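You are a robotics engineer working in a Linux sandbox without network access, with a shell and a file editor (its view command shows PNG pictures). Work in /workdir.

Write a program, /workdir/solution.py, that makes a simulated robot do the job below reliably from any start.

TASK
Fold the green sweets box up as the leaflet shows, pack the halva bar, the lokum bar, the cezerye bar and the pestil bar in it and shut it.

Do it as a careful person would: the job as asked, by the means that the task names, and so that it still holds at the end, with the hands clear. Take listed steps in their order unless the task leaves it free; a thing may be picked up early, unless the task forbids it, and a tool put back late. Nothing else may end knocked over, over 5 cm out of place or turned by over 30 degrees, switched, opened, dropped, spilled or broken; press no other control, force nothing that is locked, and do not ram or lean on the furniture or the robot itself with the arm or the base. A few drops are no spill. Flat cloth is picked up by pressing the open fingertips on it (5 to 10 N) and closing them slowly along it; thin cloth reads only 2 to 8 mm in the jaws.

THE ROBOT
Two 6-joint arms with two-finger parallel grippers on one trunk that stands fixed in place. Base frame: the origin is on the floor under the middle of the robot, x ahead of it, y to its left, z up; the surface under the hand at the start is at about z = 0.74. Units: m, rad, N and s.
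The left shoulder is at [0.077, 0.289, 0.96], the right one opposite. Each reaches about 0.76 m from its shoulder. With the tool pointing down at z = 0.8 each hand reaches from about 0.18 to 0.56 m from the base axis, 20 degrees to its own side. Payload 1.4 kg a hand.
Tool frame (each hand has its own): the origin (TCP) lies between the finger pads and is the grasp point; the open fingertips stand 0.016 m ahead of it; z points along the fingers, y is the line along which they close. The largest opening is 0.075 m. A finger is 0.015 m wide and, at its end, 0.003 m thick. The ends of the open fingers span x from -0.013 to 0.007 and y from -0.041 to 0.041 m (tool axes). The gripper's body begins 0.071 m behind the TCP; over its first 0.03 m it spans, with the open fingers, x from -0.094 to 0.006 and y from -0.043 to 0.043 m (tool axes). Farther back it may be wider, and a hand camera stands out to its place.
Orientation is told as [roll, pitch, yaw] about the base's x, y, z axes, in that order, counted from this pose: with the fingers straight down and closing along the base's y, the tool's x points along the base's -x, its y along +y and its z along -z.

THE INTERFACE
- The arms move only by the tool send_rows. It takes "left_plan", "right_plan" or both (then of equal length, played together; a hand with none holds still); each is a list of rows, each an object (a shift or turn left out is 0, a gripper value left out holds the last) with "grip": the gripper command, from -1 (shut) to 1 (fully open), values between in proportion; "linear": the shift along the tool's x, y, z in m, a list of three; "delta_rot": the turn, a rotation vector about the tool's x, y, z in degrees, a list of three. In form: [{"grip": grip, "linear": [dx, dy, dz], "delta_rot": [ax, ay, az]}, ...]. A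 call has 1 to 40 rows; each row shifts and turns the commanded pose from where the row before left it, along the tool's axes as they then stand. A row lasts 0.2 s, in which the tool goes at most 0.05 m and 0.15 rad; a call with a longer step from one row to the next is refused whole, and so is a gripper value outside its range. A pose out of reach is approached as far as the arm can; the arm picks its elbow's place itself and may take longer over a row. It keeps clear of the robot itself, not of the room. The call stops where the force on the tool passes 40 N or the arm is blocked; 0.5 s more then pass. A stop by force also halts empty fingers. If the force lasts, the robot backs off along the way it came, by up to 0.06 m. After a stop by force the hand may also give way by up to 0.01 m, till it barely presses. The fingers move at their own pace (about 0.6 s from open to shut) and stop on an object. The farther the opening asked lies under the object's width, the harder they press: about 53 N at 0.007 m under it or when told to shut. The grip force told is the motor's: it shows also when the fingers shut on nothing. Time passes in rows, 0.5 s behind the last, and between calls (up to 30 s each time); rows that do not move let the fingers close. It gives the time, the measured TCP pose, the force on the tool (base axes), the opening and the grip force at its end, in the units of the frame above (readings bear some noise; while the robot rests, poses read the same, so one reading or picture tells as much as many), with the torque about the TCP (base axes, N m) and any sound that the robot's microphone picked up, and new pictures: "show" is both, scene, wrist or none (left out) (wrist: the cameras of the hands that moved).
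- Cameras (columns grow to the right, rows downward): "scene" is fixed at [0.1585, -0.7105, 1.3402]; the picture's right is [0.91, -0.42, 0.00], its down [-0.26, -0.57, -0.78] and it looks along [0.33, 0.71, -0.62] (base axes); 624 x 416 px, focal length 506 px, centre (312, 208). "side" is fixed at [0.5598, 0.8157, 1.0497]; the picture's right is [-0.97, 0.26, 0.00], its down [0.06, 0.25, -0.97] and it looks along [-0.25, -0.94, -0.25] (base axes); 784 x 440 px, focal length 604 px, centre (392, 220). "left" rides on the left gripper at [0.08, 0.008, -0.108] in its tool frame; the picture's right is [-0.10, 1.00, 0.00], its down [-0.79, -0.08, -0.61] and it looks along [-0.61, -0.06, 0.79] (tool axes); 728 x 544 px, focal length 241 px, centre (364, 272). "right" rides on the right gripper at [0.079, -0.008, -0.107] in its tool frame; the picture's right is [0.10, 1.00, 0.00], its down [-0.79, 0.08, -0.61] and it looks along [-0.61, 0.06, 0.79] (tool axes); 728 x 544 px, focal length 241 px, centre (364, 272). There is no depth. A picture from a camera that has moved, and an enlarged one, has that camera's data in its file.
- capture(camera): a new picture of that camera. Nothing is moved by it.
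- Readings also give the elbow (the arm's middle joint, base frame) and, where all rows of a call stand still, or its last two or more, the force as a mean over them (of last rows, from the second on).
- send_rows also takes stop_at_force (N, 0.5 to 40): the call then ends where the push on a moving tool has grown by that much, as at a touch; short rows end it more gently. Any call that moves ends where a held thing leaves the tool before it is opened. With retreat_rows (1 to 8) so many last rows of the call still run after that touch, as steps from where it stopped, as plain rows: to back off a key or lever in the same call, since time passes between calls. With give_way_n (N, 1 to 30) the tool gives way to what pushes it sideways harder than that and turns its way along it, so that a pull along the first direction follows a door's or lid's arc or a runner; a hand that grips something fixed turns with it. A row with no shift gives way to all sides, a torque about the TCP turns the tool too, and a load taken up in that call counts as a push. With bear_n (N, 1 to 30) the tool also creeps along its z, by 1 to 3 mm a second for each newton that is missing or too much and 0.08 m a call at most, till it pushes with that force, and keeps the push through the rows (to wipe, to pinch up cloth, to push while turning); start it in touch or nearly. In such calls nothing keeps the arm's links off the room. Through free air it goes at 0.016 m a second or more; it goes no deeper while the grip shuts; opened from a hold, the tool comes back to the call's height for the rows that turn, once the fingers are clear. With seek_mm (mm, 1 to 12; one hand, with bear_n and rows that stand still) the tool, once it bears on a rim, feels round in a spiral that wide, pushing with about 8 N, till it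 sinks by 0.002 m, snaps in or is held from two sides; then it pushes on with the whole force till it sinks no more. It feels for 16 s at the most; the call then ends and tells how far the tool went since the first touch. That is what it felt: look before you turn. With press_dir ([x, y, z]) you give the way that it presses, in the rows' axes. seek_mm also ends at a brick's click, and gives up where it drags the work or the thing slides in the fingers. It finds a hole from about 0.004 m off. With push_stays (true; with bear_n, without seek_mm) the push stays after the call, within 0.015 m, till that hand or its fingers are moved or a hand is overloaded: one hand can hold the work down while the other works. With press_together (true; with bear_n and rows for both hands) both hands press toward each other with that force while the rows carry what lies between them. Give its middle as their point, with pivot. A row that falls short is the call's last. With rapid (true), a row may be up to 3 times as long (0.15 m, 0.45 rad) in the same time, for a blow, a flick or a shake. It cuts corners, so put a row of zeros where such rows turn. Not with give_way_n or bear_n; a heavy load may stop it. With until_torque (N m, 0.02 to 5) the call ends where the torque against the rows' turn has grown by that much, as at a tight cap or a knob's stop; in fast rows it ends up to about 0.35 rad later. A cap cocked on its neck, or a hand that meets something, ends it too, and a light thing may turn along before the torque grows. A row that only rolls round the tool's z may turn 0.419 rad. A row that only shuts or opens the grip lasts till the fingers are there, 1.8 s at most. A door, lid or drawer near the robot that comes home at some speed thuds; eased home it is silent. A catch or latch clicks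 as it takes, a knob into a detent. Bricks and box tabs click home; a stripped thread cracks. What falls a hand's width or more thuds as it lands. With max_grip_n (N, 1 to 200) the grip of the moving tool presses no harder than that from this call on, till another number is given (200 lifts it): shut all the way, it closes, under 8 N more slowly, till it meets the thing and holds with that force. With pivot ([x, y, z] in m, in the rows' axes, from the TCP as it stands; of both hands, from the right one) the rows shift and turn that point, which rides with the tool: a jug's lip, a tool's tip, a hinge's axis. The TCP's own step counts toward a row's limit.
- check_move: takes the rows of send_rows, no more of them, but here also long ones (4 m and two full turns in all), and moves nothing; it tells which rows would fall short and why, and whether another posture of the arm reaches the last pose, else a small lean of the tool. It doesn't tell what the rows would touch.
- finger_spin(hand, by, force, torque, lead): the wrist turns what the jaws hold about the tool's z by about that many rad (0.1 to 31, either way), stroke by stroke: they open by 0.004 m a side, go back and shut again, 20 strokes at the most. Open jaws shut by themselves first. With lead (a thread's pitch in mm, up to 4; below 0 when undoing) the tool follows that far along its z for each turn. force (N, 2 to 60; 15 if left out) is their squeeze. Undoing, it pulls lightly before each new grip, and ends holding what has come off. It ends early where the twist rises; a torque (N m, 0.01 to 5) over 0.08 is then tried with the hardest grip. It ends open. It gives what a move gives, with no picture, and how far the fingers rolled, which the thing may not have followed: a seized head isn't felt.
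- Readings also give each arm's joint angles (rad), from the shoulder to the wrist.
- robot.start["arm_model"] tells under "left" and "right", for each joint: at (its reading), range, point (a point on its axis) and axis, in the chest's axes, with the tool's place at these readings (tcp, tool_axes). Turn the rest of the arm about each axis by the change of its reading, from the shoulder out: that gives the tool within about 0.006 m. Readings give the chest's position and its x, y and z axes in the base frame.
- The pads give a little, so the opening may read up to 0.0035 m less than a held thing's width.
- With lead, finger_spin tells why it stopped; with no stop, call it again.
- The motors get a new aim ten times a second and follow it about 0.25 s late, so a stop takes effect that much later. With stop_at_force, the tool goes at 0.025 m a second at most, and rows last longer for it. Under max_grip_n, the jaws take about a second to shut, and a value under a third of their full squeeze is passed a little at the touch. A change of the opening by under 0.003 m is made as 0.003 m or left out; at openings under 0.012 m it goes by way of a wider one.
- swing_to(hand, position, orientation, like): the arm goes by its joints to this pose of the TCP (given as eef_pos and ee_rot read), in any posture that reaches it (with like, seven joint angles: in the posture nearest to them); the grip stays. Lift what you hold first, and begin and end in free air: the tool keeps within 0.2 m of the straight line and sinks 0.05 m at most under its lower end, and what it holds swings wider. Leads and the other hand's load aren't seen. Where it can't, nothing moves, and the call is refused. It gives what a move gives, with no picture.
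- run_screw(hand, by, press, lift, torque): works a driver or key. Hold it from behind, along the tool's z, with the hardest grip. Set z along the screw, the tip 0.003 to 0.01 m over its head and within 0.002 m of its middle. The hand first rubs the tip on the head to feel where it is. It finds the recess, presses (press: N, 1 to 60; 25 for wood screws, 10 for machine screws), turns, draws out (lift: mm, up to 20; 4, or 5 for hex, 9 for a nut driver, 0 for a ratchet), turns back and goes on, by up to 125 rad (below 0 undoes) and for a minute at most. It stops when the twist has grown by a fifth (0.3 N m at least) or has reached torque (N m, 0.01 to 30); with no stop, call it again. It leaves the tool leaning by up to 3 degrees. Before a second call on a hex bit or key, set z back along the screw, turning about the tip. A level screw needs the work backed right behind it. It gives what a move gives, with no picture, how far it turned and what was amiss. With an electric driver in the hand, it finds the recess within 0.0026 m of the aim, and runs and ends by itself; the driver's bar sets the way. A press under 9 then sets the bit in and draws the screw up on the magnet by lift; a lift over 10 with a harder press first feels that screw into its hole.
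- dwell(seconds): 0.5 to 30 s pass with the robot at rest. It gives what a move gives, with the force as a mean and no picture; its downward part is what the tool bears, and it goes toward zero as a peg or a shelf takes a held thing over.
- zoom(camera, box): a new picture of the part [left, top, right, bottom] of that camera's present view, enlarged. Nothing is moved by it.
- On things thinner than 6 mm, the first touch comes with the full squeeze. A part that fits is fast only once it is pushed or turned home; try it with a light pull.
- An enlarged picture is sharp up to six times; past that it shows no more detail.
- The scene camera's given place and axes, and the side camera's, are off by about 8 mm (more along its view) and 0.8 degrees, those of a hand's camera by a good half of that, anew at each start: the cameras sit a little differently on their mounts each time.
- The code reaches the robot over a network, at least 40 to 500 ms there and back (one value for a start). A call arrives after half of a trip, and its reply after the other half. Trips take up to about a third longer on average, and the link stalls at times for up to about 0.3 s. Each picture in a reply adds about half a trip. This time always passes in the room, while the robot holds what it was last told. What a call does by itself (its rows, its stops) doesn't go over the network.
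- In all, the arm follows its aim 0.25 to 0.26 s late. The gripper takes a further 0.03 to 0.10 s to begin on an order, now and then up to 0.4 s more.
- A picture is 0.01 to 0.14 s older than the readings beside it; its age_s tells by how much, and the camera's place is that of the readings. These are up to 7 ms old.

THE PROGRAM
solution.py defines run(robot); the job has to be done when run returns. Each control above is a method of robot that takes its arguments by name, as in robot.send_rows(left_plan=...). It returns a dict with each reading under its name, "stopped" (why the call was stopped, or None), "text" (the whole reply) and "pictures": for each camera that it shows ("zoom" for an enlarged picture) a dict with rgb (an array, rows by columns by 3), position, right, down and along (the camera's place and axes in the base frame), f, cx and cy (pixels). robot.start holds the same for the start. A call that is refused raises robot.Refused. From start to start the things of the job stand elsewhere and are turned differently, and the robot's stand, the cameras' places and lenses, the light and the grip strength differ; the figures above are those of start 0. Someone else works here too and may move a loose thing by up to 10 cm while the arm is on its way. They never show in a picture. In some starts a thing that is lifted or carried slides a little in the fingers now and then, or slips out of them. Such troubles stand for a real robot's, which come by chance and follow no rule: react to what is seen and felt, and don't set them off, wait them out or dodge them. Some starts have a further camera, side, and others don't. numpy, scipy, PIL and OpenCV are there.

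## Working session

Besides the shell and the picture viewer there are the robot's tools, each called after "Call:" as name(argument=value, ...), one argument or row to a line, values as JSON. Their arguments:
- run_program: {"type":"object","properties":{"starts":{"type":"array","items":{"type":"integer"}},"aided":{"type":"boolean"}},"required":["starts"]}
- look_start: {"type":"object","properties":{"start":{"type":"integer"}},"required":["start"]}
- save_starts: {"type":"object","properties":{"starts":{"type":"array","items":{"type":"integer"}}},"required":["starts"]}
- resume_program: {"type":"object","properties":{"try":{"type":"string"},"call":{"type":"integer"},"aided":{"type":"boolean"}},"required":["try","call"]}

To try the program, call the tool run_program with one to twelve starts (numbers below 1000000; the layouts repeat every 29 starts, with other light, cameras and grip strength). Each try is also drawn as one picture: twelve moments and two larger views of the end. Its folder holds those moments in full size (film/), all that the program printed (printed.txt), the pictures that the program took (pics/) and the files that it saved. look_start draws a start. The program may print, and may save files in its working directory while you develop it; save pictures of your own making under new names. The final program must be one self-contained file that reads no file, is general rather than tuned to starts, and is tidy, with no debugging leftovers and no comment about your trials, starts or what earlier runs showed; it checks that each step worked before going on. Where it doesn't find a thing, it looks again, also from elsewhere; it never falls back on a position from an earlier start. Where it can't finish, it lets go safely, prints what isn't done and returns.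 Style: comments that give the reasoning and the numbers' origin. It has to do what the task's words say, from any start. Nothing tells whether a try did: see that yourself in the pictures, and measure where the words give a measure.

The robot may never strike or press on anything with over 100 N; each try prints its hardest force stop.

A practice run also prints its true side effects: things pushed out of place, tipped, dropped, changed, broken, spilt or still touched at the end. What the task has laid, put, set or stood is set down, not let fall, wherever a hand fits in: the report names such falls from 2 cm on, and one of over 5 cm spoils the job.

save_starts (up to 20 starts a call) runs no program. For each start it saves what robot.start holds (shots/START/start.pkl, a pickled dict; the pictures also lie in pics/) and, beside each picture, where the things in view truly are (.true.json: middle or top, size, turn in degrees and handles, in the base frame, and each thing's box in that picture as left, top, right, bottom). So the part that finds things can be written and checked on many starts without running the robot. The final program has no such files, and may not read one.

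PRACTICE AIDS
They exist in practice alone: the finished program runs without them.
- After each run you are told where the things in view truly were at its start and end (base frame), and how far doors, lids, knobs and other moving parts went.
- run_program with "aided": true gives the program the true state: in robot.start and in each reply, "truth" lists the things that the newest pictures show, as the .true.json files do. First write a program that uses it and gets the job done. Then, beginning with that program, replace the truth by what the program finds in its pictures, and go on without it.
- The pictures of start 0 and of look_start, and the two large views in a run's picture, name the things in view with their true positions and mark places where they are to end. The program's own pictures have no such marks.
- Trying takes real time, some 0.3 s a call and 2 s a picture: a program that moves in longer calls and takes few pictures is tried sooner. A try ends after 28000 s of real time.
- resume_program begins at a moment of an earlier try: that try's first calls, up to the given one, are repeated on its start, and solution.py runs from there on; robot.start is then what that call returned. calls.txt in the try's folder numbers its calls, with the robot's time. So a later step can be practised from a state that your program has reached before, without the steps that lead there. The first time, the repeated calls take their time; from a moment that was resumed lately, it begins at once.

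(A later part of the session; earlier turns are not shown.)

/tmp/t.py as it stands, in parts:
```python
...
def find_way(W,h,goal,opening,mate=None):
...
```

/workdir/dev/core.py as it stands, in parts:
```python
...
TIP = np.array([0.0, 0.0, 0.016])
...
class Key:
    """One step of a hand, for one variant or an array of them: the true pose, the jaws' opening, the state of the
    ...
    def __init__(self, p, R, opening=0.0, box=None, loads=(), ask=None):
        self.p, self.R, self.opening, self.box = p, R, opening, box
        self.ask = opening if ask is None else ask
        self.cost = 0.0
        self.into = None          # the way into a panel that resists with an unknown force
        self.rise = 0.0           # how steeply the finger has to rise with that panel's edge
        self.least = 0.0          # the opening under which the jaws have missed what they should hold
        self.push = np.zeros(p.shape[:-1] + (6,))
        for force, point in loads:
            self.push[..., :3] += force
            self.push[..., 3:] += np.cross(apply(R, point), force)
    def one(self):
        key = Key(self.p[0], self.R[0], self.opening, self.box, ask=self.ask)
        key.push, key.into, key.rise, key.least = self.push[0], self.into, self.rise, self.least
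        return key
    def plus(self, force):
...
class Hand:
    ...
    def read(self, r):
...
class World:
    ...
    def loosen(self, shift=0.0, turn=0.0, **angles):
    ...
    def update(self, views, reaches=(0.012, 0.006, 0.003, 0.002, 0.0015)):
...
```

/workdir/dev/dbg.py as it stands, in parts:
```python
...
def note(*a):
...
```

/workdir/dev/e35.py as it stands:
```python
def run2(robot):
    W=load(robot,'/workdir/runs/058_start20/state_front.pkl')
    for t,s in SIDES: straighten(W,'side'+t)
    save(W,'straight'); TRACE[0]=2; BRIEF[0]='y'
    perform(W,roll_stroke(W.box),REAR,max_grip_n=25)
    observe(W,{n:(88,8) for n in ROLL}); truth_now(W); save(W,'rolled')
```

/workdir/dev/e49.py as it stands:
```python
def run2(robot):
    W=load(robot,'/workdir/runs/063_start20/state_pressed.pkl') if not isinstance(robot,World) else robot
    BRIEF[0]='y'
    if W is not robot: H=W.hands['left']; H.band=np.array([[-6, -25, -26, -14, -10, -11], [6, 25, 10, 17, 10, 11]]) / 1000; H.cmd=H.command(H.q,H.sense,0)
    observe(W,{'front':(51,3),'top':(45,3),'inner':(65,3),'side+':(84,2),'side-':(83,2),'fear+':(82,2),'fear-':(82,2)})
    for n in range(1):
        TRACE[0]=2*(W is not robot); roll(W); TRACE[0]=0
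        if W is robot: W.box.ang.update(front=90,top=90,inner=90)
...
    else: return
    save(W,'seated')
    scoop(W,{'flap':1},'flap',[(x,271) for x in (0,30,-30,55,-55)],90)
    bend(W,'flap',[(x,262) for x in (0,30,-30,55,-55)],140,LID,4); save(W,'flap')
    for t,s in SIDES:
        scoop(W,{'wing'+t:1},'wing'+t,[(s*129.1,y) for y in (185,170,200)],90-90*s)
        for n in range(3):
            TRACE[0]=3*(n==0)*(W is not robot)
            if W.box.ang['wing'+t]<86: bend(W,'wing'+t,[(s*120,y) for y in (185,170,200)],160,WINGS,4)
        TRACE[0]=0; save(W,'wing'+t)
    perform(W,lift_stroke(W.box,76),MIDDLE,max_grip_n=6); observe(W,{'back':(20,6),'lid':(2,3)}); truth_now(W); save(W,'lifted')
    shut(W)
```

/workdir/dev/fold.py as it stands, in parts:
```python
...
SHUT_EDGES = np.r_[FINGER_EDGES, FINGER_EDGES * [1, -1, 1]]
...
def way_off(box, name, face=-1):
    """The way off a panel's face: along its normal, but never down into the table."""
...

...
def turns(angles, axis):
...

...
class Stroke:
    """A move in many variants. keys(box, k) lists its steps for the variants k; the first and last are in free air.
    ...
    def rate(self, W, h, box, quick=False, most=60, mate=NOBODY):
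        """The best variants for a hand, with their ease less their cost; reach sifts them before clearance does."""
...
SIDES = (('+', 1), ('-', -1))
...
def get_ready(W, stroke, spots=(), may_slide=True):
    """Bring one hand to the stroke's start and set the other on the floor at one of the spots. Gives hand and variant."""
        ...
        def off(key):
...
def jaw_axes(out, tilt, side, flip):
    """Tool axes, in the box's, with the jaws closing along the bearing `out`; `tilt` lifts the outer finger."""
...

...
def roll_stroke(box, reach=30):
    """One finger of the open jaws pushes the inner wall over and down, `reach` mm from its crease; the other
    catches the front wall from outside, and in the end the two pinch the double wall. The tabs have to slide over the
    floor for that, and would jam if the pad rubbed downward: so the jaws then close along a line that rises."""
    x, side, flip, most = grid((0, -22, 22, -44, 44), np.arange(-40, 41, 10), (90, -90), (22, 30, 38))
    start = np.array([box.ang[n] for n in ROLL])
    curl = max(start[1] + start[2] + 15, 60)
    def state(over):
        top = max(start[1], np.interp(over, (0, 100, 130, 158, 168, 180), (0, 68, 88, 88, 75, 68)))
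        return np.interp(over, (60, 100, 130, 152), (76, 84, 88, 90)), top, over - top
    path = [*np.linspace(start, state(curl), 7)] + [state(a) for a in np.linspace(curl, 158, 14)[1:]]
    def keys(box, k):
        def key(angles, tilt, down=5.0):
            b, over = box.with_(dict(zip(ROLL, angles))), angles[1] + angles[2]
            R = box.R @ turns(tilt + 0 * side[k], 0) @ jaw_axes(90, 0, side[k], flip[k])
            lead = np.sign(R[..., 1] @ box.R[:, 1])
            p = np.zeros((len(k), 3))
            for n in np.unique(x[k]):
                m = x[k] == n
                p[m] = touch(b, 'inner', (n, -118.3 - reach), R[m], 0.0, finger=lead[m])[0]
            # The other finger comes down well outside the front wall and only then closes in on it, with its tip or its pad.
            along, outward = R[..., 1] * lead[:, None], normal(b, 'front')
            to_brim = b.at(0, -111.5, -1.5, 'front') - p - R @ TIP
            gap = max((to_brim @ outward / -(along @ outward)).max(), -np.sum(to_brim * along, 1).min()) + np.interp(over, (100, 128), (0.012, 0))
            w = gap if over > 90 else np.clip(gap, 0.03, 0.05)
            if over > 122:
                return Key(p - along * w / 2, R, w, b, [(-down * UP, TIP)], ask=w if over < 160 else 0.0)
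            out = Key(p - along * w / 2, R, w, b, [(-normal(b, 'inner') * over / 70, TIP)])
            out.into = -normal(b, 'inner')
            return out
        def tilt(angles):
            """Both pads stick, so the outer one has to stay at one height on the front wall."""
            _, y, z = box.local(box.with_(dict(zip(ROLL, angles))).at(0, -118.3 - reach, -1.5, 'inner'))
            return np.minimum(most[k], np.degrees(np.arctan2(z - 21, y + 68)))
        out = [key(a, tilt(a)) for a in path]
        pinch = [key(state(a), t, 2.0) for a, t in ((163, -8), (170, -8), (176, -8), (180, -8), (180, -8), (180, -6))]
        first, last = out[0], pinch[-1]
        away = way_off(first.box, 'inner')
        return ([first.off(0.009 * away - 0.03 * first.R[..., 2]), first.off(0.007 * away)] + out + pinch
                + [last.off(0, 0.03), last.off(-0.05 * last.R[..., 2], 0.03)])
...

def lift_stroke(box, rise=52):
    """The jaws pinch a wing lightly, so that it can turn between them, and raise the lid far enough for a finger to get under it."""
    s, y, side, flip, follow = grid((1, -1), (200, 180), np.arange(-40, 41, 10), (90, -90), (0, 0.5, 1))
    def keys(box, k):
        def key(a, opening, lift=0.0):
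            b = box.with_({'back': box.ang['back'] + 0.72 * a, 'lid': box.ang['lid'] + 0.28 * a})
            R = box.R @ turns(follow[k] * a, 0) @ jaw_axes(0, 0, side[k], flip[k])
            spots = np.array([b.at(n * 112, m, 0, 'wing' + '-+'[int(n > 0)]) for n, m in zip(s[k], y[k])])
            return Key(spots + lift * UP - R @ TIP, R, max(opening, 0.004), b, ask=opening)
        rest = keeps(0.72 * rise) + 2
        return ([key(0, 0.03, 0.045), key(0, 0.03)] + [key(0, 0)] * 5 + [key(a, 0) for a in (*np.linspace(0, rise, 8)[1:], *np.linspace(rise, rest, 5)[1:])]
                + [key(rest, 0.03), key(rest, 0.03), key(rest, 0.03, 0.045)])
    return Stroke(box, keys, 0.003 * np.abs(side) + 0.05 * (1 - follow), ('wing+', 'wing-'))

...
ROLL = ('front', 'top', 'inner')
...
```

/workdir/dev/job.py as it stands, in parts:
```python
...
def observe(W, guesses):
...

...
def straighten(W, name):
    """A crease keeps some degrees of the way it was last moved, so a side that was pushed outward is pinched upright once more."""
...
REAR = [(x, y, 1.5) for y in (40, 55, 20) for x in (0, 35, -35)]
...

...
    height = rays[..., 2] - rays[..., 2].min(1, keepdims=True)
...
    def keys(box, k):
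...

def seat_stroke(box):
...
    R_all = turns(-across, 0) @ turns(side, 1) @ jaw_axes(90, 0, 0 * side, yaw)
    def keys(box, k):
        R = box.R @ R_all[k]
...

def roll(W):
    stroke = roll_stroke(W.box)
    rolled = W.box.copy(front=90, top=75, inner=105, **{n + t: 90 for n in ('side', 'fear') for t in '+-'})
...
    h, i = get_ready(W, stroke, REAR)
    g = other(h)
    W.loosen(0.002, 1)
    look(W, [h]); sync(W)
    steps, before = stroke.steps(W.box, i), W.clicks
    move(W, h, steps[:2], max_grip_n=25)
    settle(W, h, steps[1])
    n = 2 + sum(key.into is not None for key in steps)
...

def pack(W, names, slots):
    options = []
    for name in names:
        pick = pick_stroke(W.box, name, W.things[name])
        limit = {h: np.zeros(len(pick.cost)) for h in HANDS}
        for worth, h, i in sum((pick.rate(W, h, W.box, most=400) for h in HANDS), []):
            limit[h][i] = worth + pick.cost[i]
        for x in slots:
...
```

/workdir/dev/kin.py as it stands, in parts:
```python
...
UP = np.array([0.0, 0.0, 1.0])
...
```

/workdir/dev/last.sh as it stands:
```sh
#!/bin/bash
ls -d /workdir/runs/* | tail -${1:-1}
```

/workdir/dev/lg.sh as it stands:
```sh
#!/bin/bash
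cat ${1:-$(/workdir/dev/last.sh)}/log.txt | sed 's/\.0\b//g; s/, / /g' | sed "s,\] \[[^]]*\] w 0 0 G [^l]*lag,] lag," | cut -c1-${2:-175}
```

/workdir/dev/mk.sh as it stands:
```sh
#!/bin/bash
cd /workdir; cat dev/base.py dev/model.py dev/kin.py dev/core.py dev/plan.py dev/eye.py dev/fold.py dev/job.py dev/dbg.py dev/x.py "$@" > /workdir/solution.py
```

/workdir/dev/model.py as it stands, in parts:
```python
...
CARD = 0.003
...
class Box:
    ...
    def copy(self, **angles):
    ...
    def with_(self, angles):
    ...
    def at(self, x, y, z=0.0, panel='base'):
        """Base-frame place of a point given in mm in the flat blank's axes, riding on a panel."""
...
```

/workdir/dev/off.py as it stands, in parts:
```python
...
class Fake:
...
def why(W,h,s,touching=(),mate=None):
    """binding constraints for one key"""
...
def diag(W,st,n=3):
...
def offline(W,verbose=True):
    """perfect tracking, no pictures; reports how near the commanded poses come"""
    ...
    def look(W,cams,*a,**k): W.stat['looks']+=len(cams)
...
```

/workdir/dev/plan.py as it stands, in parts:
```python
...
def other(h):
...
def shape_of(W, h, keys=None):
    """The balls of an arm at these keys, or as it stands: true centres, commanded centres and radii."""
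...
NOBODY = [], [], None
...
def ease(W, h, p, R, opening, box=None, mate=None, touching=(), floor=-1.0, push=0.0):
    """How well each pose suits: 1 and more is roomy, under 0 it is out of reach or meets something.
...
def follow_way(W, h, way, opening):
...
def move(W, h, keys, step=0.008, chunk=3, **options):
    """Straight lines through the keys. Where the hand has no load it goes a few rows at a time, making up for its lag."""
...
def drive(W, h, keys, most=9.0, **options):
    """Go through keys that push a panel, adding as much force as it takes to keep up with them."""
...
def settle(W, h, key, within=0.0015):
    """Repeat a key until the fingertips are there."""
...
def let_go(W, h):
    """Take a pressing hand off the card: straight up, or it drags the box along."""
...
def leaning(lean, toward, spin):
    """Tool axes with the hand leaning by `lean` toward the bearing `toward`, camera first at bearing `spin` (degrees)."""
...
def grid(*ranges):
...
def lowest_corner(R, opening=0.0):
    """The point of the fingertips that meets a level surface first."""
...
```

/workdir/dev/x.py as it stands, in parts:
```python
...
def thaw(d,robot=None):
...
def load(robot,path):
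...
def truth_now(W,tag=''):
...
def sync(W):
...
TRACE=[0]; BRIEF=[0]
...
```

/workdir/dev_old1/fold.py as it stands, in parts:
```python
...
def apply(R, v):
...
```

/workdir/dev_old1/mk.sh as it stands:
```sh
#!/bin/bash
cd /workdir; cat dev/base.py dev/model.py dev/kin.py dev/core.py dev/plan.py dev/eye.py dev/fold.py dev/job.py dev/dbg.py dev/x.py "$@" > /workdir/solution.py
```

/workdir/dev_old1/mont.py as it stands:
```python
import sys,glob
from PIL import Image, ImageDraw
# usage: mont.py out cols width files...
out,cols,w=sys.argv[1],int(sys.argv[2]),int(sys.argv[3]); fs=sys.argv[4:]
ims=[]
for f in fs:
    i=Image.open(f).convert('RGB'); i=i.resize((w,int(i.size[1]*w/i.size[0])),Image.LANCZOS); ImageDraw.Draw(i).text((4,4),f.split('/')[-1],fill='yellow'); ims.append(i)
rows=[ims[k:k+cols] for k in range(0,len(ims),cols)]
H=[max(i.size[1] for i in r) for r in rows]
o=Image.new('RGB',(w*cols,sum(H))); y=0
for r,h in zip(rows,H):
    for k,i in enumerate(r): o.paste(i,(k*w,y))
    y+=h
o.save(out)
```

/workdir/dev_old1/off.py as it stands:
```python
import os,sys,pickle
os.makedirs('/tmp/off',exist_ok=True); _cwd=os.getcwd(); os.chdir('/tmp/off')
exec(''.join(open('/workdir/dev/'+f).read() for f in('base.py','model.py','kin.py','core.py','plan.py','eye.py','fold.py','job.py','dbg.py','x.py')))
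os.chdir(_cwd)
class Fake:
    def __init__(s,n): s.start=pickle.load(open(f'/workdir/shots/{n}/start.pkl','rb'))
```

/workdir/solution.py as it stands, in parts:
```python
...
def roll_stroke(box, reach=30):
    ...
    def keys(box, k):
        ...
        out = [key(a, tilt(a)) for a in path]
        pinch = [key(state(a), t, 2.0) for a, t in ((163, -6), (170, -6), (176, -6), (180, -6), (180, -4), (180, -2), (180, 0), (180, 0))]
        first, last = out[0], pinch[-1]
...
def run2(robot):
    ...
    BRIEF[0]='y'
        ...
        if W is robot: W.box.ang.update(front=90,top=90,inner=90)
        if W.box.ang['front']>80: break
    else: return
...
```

```bash
cd /workdir && python3 - <<'E'
s=open('dev/job.py').read()
a=s.index("def seat_stroke(box):"); b=s.index("def pack(W, names, slots):")
s=s[:a]+'''def prop_stroke(box):
    """Shut fingertips come up against the foot of the inner wall and then press on the floor, which locks them there."""
    x, lean, toward, spin = grid((0, -25, 25, -50, 50, -70, 70), (26, 38, 48), np.arange(30, 151, 20), np.arange(0, 360, 20))
    R_all = leaning(lean, toward, spin)
    rays = SHUT_EDGES @ R_all.transpose(0, 2, 1)
    height = rays[..., 2] - rays[..., 2].min(1, keepdims=True)
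    # The wall's lower edge is 3 mm over the floor until the tabs are in, and the finger should meet it not far above that.
    ahead = np.where(height > 0.0045, rays[..., 1], 1)
    meets = np.take_along_axis(height, ahead.argmin(1)[:, None], 1)[:, 0]
    p_all = np.c_[x / 1000 - (R_all @ TIP)[:, 0], -0.059 - ahead.min(1), CARD / 2 - rays[..., 2].min(1)]
    def keys(box, k):
        key, out = Key(box.pos + p_all[k] @ box.R.T, box.R @ R_all[k], 0.0, box), -box.R[:, 1]
        near = key.off(0.004 * UP)
        return ([near.off(0.012 * UP - 0.014 * out - 0.02 * key.R[..., 2]), near.off(-0.008 * out), near.plus(2 * out), near.plus(4 * out)]
                + [key.plus(a * out - f * UP) for a, f in ((4, 2), (4, 6), (3, 10), (1.5, 12))])
    return Stroke(box, keys, 0.001 * np.abs(x) + 0.002 * np.abs(toward - 90) + 25 * np.maximum(meets - 0.012, 0) + 50 * (ahead.min(1) - rays[..., 1].min(1)), ROLL + ('fear+', 'fear-'))

def seat_stroke(box):
    """The end of the shut fingers, set level across the double wall, presses its top down."""
    x, side, across, yaw = grid((-60, -40, -20, 0, 20, 40, 60), np.arange(-40, 41, 10), (-8, 0, 8, 16), (-30, -15, 0, 15, 30, 150, 165, 180, 195, 210))
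    R_all = turns(-across, 0) @ turns(side, 1) @ jaw_axes(90, 0, 0 * side, yaw)
    def keys(box, k):
        R = box.R @ R_all[k]
        key = Key(np.array([box.at(n, -61.5, 47.5) for n in x[k]]) - apply(R, lowest_corner(R) * [0, 1, 1]), R, 0.0, box)
        return [key.off(0.03 * UP), key.off(0.007 * UP)] + [key.plus(-f * UP) for f in (3, 8, 14, 20, 26, 29, 12, 2)] + [key.off(0.006 * UP), key.off(0.03 * UP)]
    # What counts is how level the fingertip's end lies across the wall; its inner corner may be a little lower.
    slope = np.degrees(np.arctan(R_all[:, 2, 0] / R_all[:, 1, 0]))
    return Stroke(box, keys, 0.003 * np.abs(side) + 0.001 * np.abs(x) + 0.02 * np.abs(slope + 3) + 0.3 * np.abs(np.sin(np.radians(yaw))), ROLL)

def roll(W):
    stroke = roll_stroke(W.box)
    rolled = W.box.copy(front=90, top=75, inner=105, **{n + t: 90 for n in ('side', 'fear') for t in '+-'})
    prop, seat = prop_stroke(rolled), seat_stroke(rolled)
    h, i = get_ready(W, stroke, REAR)
    g = other(h)
    W.loosen(0.002, 1)
    look(W, [h]); sync(W)
    steps, before = stroke.steps(W.box, i), W.clicks
    move(W, h, steps[:2], max_grip_n=25)
    settle(W, h, steps[1])
    n = 2 + sum(key.into is not None for key in steps)
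    go = trace if TRACE[0] else move
    if drive(W, h, steps[2:n]):
        for key in steps[n:-2]:
            go(W, h, [key])
        W.box = W.box.with_(rolled.ang)
        W.loosen(0.003, 1)
        let_go(W, g)
        options = [(min(worth, next(iter(seat.rate(W, h, W.box, mate=shape_of(W, g, prop.steps(W.box, j)[-1:]))), (-1,))[0]), j)
                   for worth, _, j in prop.rate(W, g, W.box, mate=shape_of(W, h, steps[-3:]))[:30:5]]
        worth, j = max(options)
        note('PROP', round(worth, 2), j)
        first = prop.steps(W.box, j)[0]
        follow_way(W, g, find_way(W, g, (first.p, first.R), 0.0), 0.0)
        look(W, [g]); sync(W)
        keys = prop.steps(W.box, j)
        move(W, g, keys[:2]); settle(W, g, keys[1])
        go(W, g, keys[2:])
        W.hands[g].holds = True
        go(W, h, steps[-2:])
        worth, _, j = seat.rate(W, h, W.box, mate=shape_of(W, g))[0]
        note('SEAT', round(worth, 2), j)
        first = seat.steps(W.box, j)[0]
        follow_way(W, h, find_way(W, h, (first.p, first.R), 0.0), 0.0)
        W.loosen(0.002, 1)
        look(W, [h]); sync(W)
        keys = seat.steps(W.box, j)
        move(W, h, keys[:2]); settle(W, h, keys[1])
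        go(W, h, keys[2:])
        let_go(W, g)
    note('CLICKS', W.clicks - before)
    observe(W, {n: (a, 8) for n, a in zip(ROLL, (89, 89, 90) if W.clicks > before else (50, 45, 65))}); truth_now(W)

'''+s[b:]
open('dev/job.py','w').write(s)
s=open('dev/fold.py').read()
s=s.replace("((163, -6), (170, -6), (176, -6), (180, -6), (180, -4), (180, -2), (180, 0), (180, 0))","((163, -8), (170, -8), (176, -8), (180, -8), (180, -8), (180, -6))")
open('dev/fold.py','w').write(s)
s=open('dev/e49.py').read()
s=s.replace("    for t,s in SIDES: straighten(W,'side'+t)\n","").replace("        if W.box.ang['front']>80: break","        if W.clicks or W is robot: break")
open('dev/e49.py','w').write(s)
E
cat > /tmp/t3.py <<'E'
exec(open('/workdir/dev/off.py').read())
W=offline(thaw(pickle.load(open('/workdir/runs/063_start20/state_pressed.pkl','rb'))[0]))
W.box.ang.update(front=51,top=45,inner=65)
t=time.time(); roll(W); print(W.stat,time.time()-t)
E
python3 /tmp/t3.py | cut -c1-200
```

```text
READY right 28 1.0Traceback (most recent call last):
  File "/tmp/t3.py", line 4, in <module>
    t=time.time(); roll(W); print(W.stat,time.time()-t)
                   ~~~~^^^
  File "<string>", line 1467, in roll
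ValueError: max() iterable argument is empty
```

```bash
cd /workdir && cat > /tmp/t3.py <<'E'
exec(open('/workdir/dev/off.py').read())
W=offline(thaw(pickle.load(open('/workdir/runs/063_start20/state_pressed.pkl','rb'))[0]))
W.box.ang.update(front=51,top=45,inner=65)
stroke = roll_stroke(W.box)
rolled = W.box.copy(front=90, top=75, inner=105, **{n + t: 90 for n in ('side', 'fear') for t in '+-'})
prop=prop_stroke(rolled); steps=stroke.steps(W.box,28); W.box=rolled
G=grid((0, -25, 25, -50, 50, -70, 70), (26, 38, 48), np.arange(30, 151, 20), np.arange(0, 360, 20))
print(np.sort(prop.bound)[::-1][::200].round(2))
for name,m in (('none',NOBODY),('last',shape_of(W,'right',steps[-3:-2])),('all',shape_of(W,'right',steps[-3:]))):
    sc=np.min([ease(W,'left',s.p,s.R,0.0,rolled,m,prop.touching,-9,s.push) for s in prop.samples],0)
    for j in np.argsort(prop.cost-sc)[:3]: print(name,sc[j].round(2),prop.cost[j].round(2),[int(g[j]) for g in G],why(W,'left',prop.steps(rolled,j)[-1],prop.touching))
E
python3 /tmp/t3.py | cut -c1-200
```

```text
[ 1.13  1.05  1.01  0.82  0.47  0.24 -0.03 -0.19 -0.36 -0.56 -0.73 -0.88 -1.03 -1.41]
none 1.09 0.02 [-25, 38, 90, 160] inner0:1.87#67 top0:1.89#67
none 1.11 0.06 [-25, 38, 110, 160] inner0:2.12#69 top0:2.23#69
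none 1.07 0.02 [-25, 26, 90, 240] bear-0:1.66#82 bear+0:1.90#81
last 0.02 0.09 [-50, 38, 110, 220] bear-0:0.09#85 side-0:0.40#39
last -0.05 0.12 [-50, 48, 110, 200] side-0:0.09#91 plate1:0.25#101
last -0.32 0.05 [-50, 48, 90, 200] bear-0:0.69#88 table0:0.75#31
all -0.23 0.09 [-50, 38, 110, 220] bear-0:0.09#85 side-0:0.40#39
all -0.37 0.06 [-25, 48, 110, 220] bear-0:0.17#88 table0:0.75#31
all -0.5 0.07 [-70, 38, 90, 220] bear-0:-0.28#85 side-0:0.30#34
```

```bash
cd /workdir && python3 dev/mont.py /tmp/m.png 3 520 runs/062_start20/s_00{5,8}.png runs/062_start20/s_0{11,20,26}.png runs/063_start20/s_007.png; dev/lg.sh runs/061_start20 140 | grep -v look | head -40;  dev/lg.sh runs/060_start20 140 | grep -v look | head -30
```

```text
READY right 28 1.01
 s 1 [-154 46] [-125 63] w34 lag [-1 0 -1] P [0 0 0]  [-3 -2] 0
 s 3 [-136 50] [-108 67] w34 lag [0 -1 -0] P [0 0 0] front 47 [-3 -2] 0
 s 5 [-120 56] [-88 74] w36 lag [-1 1 0] P [0 0 -0] front 61 top 37 fear+ 83 [-3 -2] 0
 s 7 [-104 53] [-65 75] w45 lag [-2 0 -1] P [0 1 -0] front 74 top 44 inner 6 fear+ 86 fear- 85 [-3 -2] 0
 s 9 [-90 46] [-48 70] w48 lag [-1 -1 -2] P [-0 1 -1] front 83 top 50 inner 8 fear+ 89 side- 76 fear- 92 [-3 -2] 0
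 s 11 [-81 38] [-39 63] w48 lag [-1 -3 -4] P [-1 -0 -2] front 89 top 54 inner 10 fear+ 97 fear- 102 [-3 -2] 0
 s 13 [-79 28] [-34 54] w52 lag [-2 -2 -5] P [-1 -1 -3] front 91 top 64 inner 14 fear+ 99 side- 82 fear- 107 [-3 -2] 0
 s 15 [-75 19] [-34 42] w47 lag [-1 -0 -3] P [-1 -2 -4] front 91 top 82 inner 16 side+ 88 fear+ 97 side- 90 fear- 106 [-3 -2] 0
STOP stopped in row 3 (right hand): the held thing left the tool; the commanded pose is now the measured one []
 s 17 [-70 23] [-36 32] w35 lag [-0 -0 0] P [0 0 0] front 88 top 97 inner 23 side+ 90 fear+ 90 side- 90 fear- 90 [-3 -2] 0
STOP stopped in row 3 (right hand): the held thing left the tool; the commanded pose is now the measured one []
 s 19 [-71 23] [-44 24] w27 lag [2 3 -2] P [-2 -3 -5] front 89 top 98 inner 42 side+ 90 fear+ 90 side- 90 fear- 90 [-4 -2] 0
 s 21 [-81 20] [-56 16] w26 lag [8 9 2] P [-0 -2 -4] front 89 top 97 inner 61 fear+ 90 side- 90 fear- 90 [-8 -10] 0
 s 23 [-75 24] [-54 20] w22 lag [4 2 -3] P [0 0 -2] front 91 top 85 inner 76 fear+ 92 side- 89 fear- 92 [-7 -8] 2
 s 25 [-75 23] [-58 20] w17 lag [3 1 -3] P [0 0 -2] front 91 top 71 inner 99 fear+ 92 side- 89 fear- 92 [-6 -7] 1
 s 27 [-69 18] [-60 18] w10 lag [4 0 -0] P [0 0 -2] front 90 top 70 inner 110 side+ 90 fear+ 90 side- 89 fear- 90 [-7 -4] 0
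 s 29 [-69 18] [-60 18] w9 lag [4 1 -0] P [0 0 -2] front 90 top 70 inner 110 fear+ 90 side- 89 fear- 90 [-6 -5] 0
 s 31 [-69 18] [-60 18] w9 lag [4 1 -0] P [0 0 -2] front 90 top 70 inner 110 fear+ 90 side- 89 fear- 90 [-6 -5] 0
 s 33 [-72 17] [-56 17] w15 lag [2 1 1] P [0 0 0] front 89 top 74 inner 96 fear+ 90 side- 88 fear- 90 [-4 -6] 0
 s 35 [-69 17] [-60 17] w9 lag [1 1 1] P [0 0 -2] front 90 top 71 inner 110 fear+ 90 side- 88 fear- 90 [-2 -5] 0
 s 37 [-69 17] [-60 17] w9 lag [1 1 1] P [0 0 -2] front 90 top 71 inner 110 fear+ 90 side- 88 fear- 90 [-2 -5] 0
 s 39 [-77 18] [-47 18] w30 lag [-1 -2 -0] P [0 0 0] front 87 top 69 inner 78 fear+ 89 side- 88 fear- 89 [-1 -10] 0
  now front 53.1 top 53.5 inner 60.9 side+ 84.7 fear+ 83.8 bear+ 80.8 side- 85.2 fear- 83.8 bear- 80.7
TRUE  601 front 53.1 top 53.5 inner 60.9 fear+ 83.8 bear+ 80 side- 85.2 fear- 83.8 bear- 79.6 [353 -84] -18 0
SAVE rolled call 601 t 709.8
READY right 28 1.01
 s 1 [-155 45] [-126 62] w34 lag [0 1 0] P [0 0 0]  [-3 -2] 0
 s 3 [-137 50] [-108 67] w34 lag [-0 -1 -1] P [0 0 0] front 47 [-3 -2] 0
 s 5 [-120 56] [-88 75] w36 lag [-1 1 -1] P [0 1 0] front 61 top 36 fear+ 83 [-3 -2] 0
 s 7 [-104 53] [-65 75] w44 lag [-2 -0 -0] P [-0 1 -0] front 73 top 46 inner 6 fear+ 85 side- 76 fear- 84 [-3 -2] 0
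 s 9 [-90 46] [-49 70] w47 lag [-2 -1 -2] P [-1 0 -1] front 83 top 50 inner 8 fear+ 88 side- 76 fear- 91 [-3 -2] 0
 s 11 [-82 37] [-38 63] w50 lag [-1 -2 -4] P [-1 -0 -2] front 89 top 55 inner 11 fear+ 97 fear- 102 [-3 -2] 0
 s 13 [-78 28] [-34 54] w50 lag [-2 -2 -6] P [-2 -1 -3] front 91 top 62 inner 15 fear+ 100 side- 82 fear- 108 [-3 -2] 0
 s 15 [-76 25] [-38 36] w39 lag [-0 2 1] P [-2 -2 -4] front 87 top 95 inner 18 side+ 90 fear+ 90 side- 90 fear- 89 [-3 -2] 0
STOP stopped in row 3 (right hand): the held thing left the tool; the commanded pose is now the measured one []
 s 17 [-70 30] [-39 32] w31 lag [0 0 0] P [0 0 0] front 88 top 98 inner 27 side+ 90 fear+ 90 side- 90 fear- 90 [-3 -2] 0
 s 19 [-74 30] [-46 24] w29 lag [1 2 -4] P [-2 -2 -5] front 88 top 98 inner 46 side+ 90 fear+ 90 side- 90 fear- 90 [-3 -3] 0
 s 21 [-71 28] [-51 24] w20 lag [-1 -2 -8] P [0 0 -4] front 90 top 90 inner 68 side+ 89 fear+ 90 side- 89 fear- 90 [-3 -3] 0
 s 23 [-70 27] [-51 24] w19 lag [-0 -5 -9] P [0 0 -4] front 90 top 90 inner 68 side+ 89 fear+ 90 side- 89 fear- 90 [-3 -3] 0
 s 25 [-68 26] [-50 25] w18 lag [0 -5 -10] P [0 0 -4] front 90 top 90 inner 69 side+ 89 fear+ 90 side- 89 fear- 90 [-3 -3] 0
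 s 27 [-68 26] [-53 26] w15 lag [1 -3 -11] P [0 0 -4] front 89 top 87 inner 75 side+ 89 fear+ 90 side- 89 fear- 90 [-3 -3] 0
 s 29 [-68 26] [-53 26] w15 lag [1 -3 -11] P [0 0 -4] front 89 top 87 inner 76 side+ 89 fear+ 90 side- 89 fear- 90 [-3 -3] 0
 s 31 [-68 26] [-54 26] w15 lag [1 -2 -10] P [0 0 0] front 89 top 87 inner 76 side+ 89 fear+ 90 side- 89 fear- 90 [-3 -3] 0
 s 33 [-68 25] [-54 26] w15 lag [1 -2 -10] P [0 0 -4] front 89 top 86 inner 76 side+ 89 fear+ 90 side- 89 fear- 90 [-3 -3] 0
 s 35 [-68 25] [-54 26] w15 lag [1 -2 -10] P [0 0 -4] front 89 top 86 inner 76 side+ 89 fear+ 90 side- 89 fear- 90 [-3 -3] 0
 s 37 [-73 18] [-43 19] w30 lag [-2 -5 -2] P [0 0 0] front 88 top 86 inner 65 side+ 89 fear+ 89 side- 89 fear- 89 [-3 -3] 0
  now front 51.9 top 56.3 inner 44 side+ 84.8 fear+ 82.7 bear+ 80.8 side- 78.7 fear- 79.4 bear- 80.6
TRUE  597 front 51.9 top 56.3 inner 44 fear+ 82.7 bear+ 80.1 side- 79.1 fear- 79.1 bear- 79.7 [353 -81] -19 0
SAVE rolled call 597 t 708
```

View /tmp/m.png

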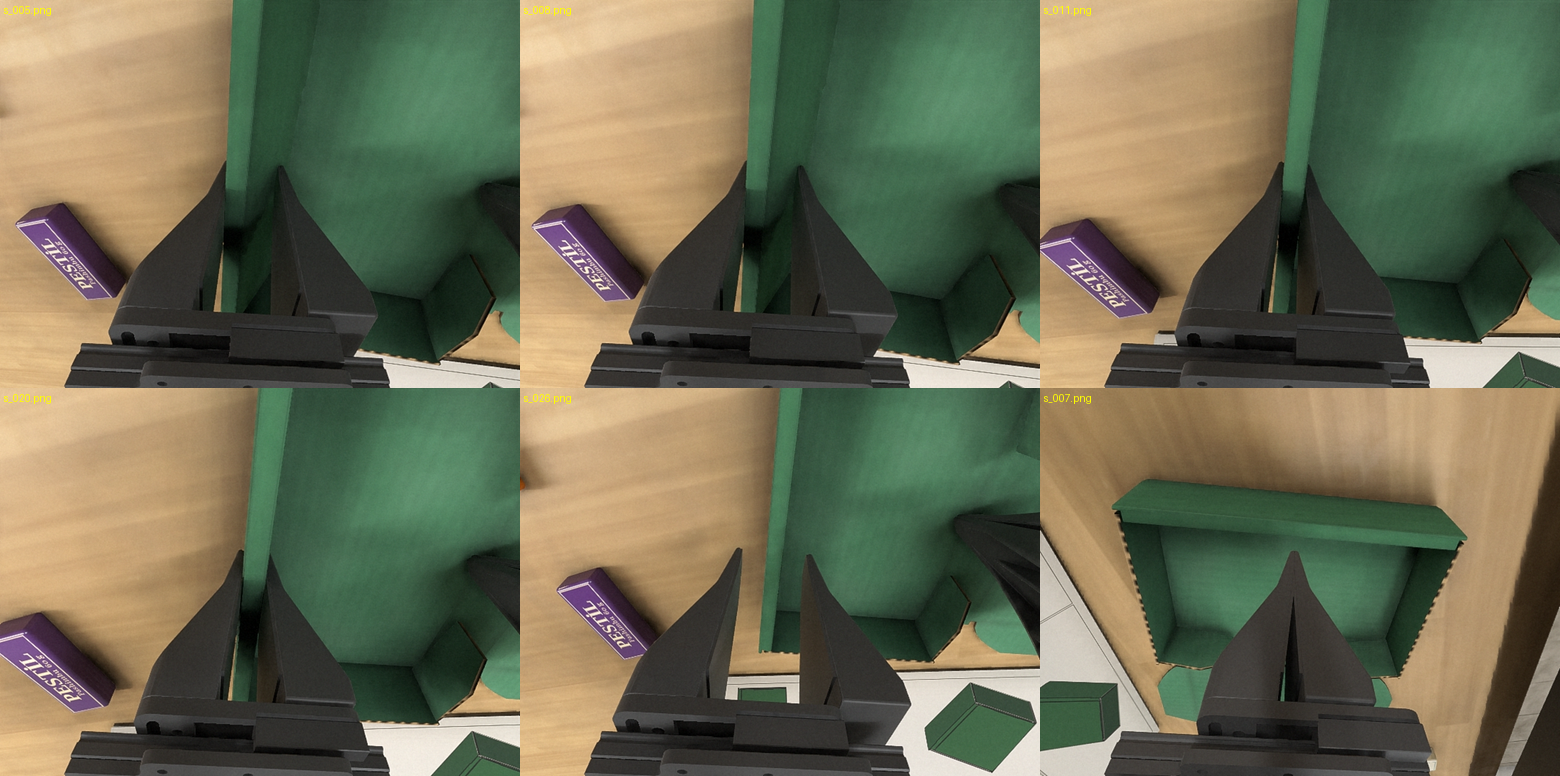

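```bash
cd /workdir && python3 - <<'E'
s=open('dev/fold.py').read()
s=s.replace("""    x, side, flip, most = grid((0, -22, 22, -44, 44), np.arange(-40, 41, 10), (90, -90), (22, 30, 38))
""","""    far, lean, flip, most = grid((42, 56, 70), np.arange(-20, 21, 10), (90, -90), (22, 30, 38))
    x, side = np.sign(flip) * far, -np.sign(flip) * lean
""")
a=s.index("        pinch = [key(state(a), t, 2.0)"); b=s.index("def lift_stroke")
s=s[:a]+"""        pinch = [key(state(a), -8, 2.0) for a in (163, 170, 176, 180, 180, 180)]
        bare = box.copy(**dict.fromkeys((*ROLL, 'fear+', 'fear-'), 0))
        def heel(u, z, force=0.0, opening=0.0):
            R = box.R @ turns(np.full(len(k), -8 + 5 * u), 0) @ jaw_axes(90, 0, (1 - u) * side[k] - u * 27 * np.sign(flip[k]), flip[k])
            tips = np.array([box.at(n, -63.5 - 60 * opening, z) for n in x[k]])
            key = Key(tips - R @ TIP, R, max(opening, 0.009), bare, [(-force * UP, HEEL)], ask=opening)
            key.grip = 8
            return key
        first = out[0]
        away = way_off(first.box, 'inner')
        return ([first.off(0.009 * away - 0.03 * first.R[..., 2]), first.off(0.007 * away)] + out + pinch
                + [heel(u, 18) for u in (0, 0, 0.5, 1)] + [heel(1, z, f) for z, f in ((16, 4), (13, 9), (11, 14), (10, 20), (10, 26), (10, 31), (10, 12), (11, 2))]
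                + [heel(1, z, 0, w) for z, w in ((11, 0.02), (13, 0.045), (22, 0.07), (45, 0.07), (80, 0.07))])
    return Stroke(box, keys, 0.003 * np.abs(lean - 10) + 0.002 * np.abs(far - 56) + 0.004 * np.abs(most - 30), ROLL + ('fear+', 'fear-'))
HEEL = np.array([-0.094, 0, -0.071])

"""+s[b:]
open('dev/fold.py','w').write(s)
s=open('dev/core.py').read()
s=s.replace("        self.least = 0.0  ","        self.grip = None          # the force that the jaws are to be limited to from here on\n        self.least = 0.0  ")
s=s.replace("key.push, key.into, key.rise, key.least = self.push[0], self.into, self.rise, self.least","key.push, key.into, key.rise, key.least, key.grip = self.push[0], self.into, self.rise, self.least, self.grip")
open('dev/core.py','w').write(s)
s=open('dev/job.py').read()
a=s.index("def prop_stroke(box):"); b=s.index("def seat_stroke")
s=s[:a]+s[b:]
a=s.index("def roll(W):"); b=s.index("def pack(W, names, slots):")
s=s[:a]+'''def roll(W):
    stroke = roll_stroke(W.box)
    h, i = get_ready(W, stroke, REAR)
    W.loosen(0.002, 1)
    look(W, [h]); sync(W)
    steps, before = stroke.steps(W.box, i), W.clicks
    move(W, h, steps[:2], max_grip_n=25)
    settle(W, h, steps[1])
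    n = 2 + sum(key.into is not None for key in steps)
    go = trace if TRACE[0] else move
    drive(W, h, steps[2:n])
    for key in steps[n:]:
        go(W, h, [key], max_grip_n=key.grip or 25)
    note('CLICKS', W.clicks - before)
    observe(W, {n: (a, 8) for n, a in zip(ROLL, (89, 89, 90) if W.clicks > before else (50, 45, 65))}); truth_now(W)

'''+s[b:]
open('dev/job.py','w').write(s)
E
cat > /tmp/t3.py <<'E'
exec(open('/workdir/dev/off.py').read())
W=offline(thaw(pickle.load(open('/workdir/runs/063_start20/state_pressed.pkl','rb'))[0]))
W.box.ang.update(front=51,top=45,inner=65)
diag(W,roll_stroke(W.box),2)
t=time.time(); roll(W); print(W.stat,time.time()-t,W.box.pos,W.box.yaw)
E
python3 /tmp/t3.py | cut -c1-200
```

```text
left 54 -6.18 cost 0.06 key 0 z [ 0.43  0.23 -0.87] x [ 0.85 -0.41  0.32] room1:-6.18#5 room0:-3.73#5
left 24 -6.18 cost 0.09 key 0 z [ 0.43  0.23 -0.87] x [ 0.85 -0.41  0.32] room1:-6.18#5 room0:-2.49#5
right 52 1.06 cost 0.0 key 36 z [-0.45  0.1  -0.89] x [-0.84  0.3   0.45] side+0:1.64#82 fear+0:1.82#81
right 51 1.06 cost 0.03 key 36 z [-0.45  0.1  -0.89] x [-0.84  0.3   0.45] side+0:1.64#82 fear+0:1.82#81
READY right 52 1.0
CLICKS 0
  now front 50.0 top 45.0 inner 65.0 side+ 89.0 fear+ 89.6 bear+ 80.9 side- 88.5 fear- 89.6 bear- 80.7
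{'calls': 53, 'rows': 152, 'looks': 6, 'arm': np.float64(0.0396532550176473), 'trunk': np.float64(0.021739278699840128)} 2.5804789066314697 [ 0.35749192 -0.07380334  0.74337565] -18.08003925224176
```

```bash
cd /workdir && sed -i 's/TRACE\[0\]=2\*(W is not robot); roll/TRACE[0]=1*(W is not robot); roll/' dev/e49.py && dev/mk.sh dev/e49.py
```

```text
(no output)
```

Call:
resume_program(
  try="063_start20",
  call=621,
  aided=true,
)

```text
start 20: the program ran to its end; ended at 1387 s after 663 calls; force stops 0; side effects: gb box lid is still touched; picture: runs/078_start20/film.png
truly, at the start (base frame, m): green sweets box middle [0.354, -0.071, 0.741], turned 0.0 degrees; halva bar middle [0.273, 0.258, 0.749], turned -1.0 degrees; green sweets box inside top [0.354, -0.069, 0.743], turned 0.0 degrees; lokum bar middle [0.446, 0.293, 0.749], turned 77.0 degrees; cezerye bar middle [0.25, -0.302, 0.749], turned -4.0 degrees; pestil bar middle [0.401, -0.289, 0.749], turned -174.0 degrees; green sweets box inner wall middle [0.354, -0.212, 0.741], turned to 0.0 degrees (shut 90.0, open 0.0); green sweets box wall top middle [0.354, -0.186, 0.741], turned to -0.0 degrees (shut 90.0, open 0.0); green sweets box front wall middle [0.354, -0.16, 0.741], turned to -0.0 degrees (shut 90.0, open 0.0); green sweets box left front ear middle [0.235, -0.163, 0.741], turned to -0.0 degrees (shut 90.0, open 0.0); green sweets box left lid wing middle [0.245, 0.105, 0.741], turned to 0.0 degrees (shut 90.0, open 0.0); green sweets box left back ear middle [0.235, 0.018, 0.741], turned to 0.0 degrees (shut 90.0, open 0.0); green sweets box lid middle [0.354, 0.102, 0.741], turned to -0.0 degrees (shut 90.0, open 0.0); green sweets box back wall middle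 [0.354, 0.018, 0.741], turned to -0.0 degrees (shut 90.0, open 0.0); green sweets box right front ear middle [0.473, -0.163, 0.741], turned to -0.0 degrees (shut 90.0, open 0.0); green sweets box left side middle [0.235, -0.071, 0.741], turned to 0.0 degrees (shut 90.0, open 0.0)
truly, at the end (base frame, m): green sweets box middle [0.364, -0.068, 0.741], turned -12.0 degrees; halva bar middle [0.273, 0.258, 0.749], turned -1.0 degrees; green sweets box inside top [0.365, -0.067, 0.743], turned -12.0 degrees; lokum bar middle [0.446, 0.293, 0.749], turned 77.0 degrees; cezerye bar middle [0.25, -0.302, 0.749], turned -4.0 degrees; pestil bar middle [0.401, -0.289, 0.749], turned -174.0 degrees; green sweets box lid flap middle [0.353, -0.12, 0.852], turned to -20.9 degrees (shut 90.0, open 0.0); green sweets box lid middle [0.368, -0.053, 0.813], turned to 70.7 degrees (shut 90.0, open 0.0); green sweets box wall top middle [0.351, -0.131, 0.787], turned to 82.7 degrees (shut 90.0, open 0.0); green sweets box front wall middle [0.35, -0.134, 0.764], turned to 89.4 degrees (shut 90.0, open 0.0); green sweets box inner wall middle [0.351, -0.127, 0.765], turned to 96.3 degrees (shut 90.0, open 0.0); green sweets box right lid wing middle [0.454, -0.082, 0.799], turned to 93.6 degrees (shut 90.0, open 0.0); green sweets box right side middle [0.459, -0.089, 0.764], turned to 89.8 degrees (shut 90.0, open 0.0); green sweets box left lid wing middle [0.276, -0.043, 0.799], turned to 89.8 degrees (shut 90.0, open 0.0); green sweets box back wall middle [0.379, -0.001, 0.764], turned to 84.0 degrees (shut 90.0, open 0.0); green sweets box right back ear middle [0.448, -0.022, 0.764], turned to 89.1 degrees (shut 90.0, open 0.0)
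truly, parts that move: green sweets box inner wall turns from 90 (shut) to 0 (open) degrees: 0 at the start, 0 to 118.8 on the way, 96.3 at the end; green sweets box wall top turns from 90 (shut) to 0 (open) degrees: -0 at the start, -0 to 87.4 on the way, 82.7 at the end; green sweets box front wall turns from 90 (shut) to 0 (open) degrees: -0 at the start, -0 to 90.9 on the way, 89.4 at the end; green sweets box left front ear turns from 90 (shut) to 0 (open) degrees: -0 at the start, -0 to 104.2 on the way, 89.6 at the end; green sweets box left lid wing turns from 90 (shut) to 0 (open) degrees: 0 at the start, 0 to 159.3 on the way, 89.8 at the end; green sweets box left back ear turns from 90 (shut) to 0 (open) degrees: 0 at the start, 0 to 81 on the way, 81 at the end; green sweets box lid turns from 90 (shut) to 0 (open) degrees: -0 at the start, -0 to 95.8 on the way, 70.7 at the end; green sweets box back wall turns from 90 (shut) to 0 (open) degrees: -0 at the start, -0.3 to 90.6 on the way, 84 at the end
```

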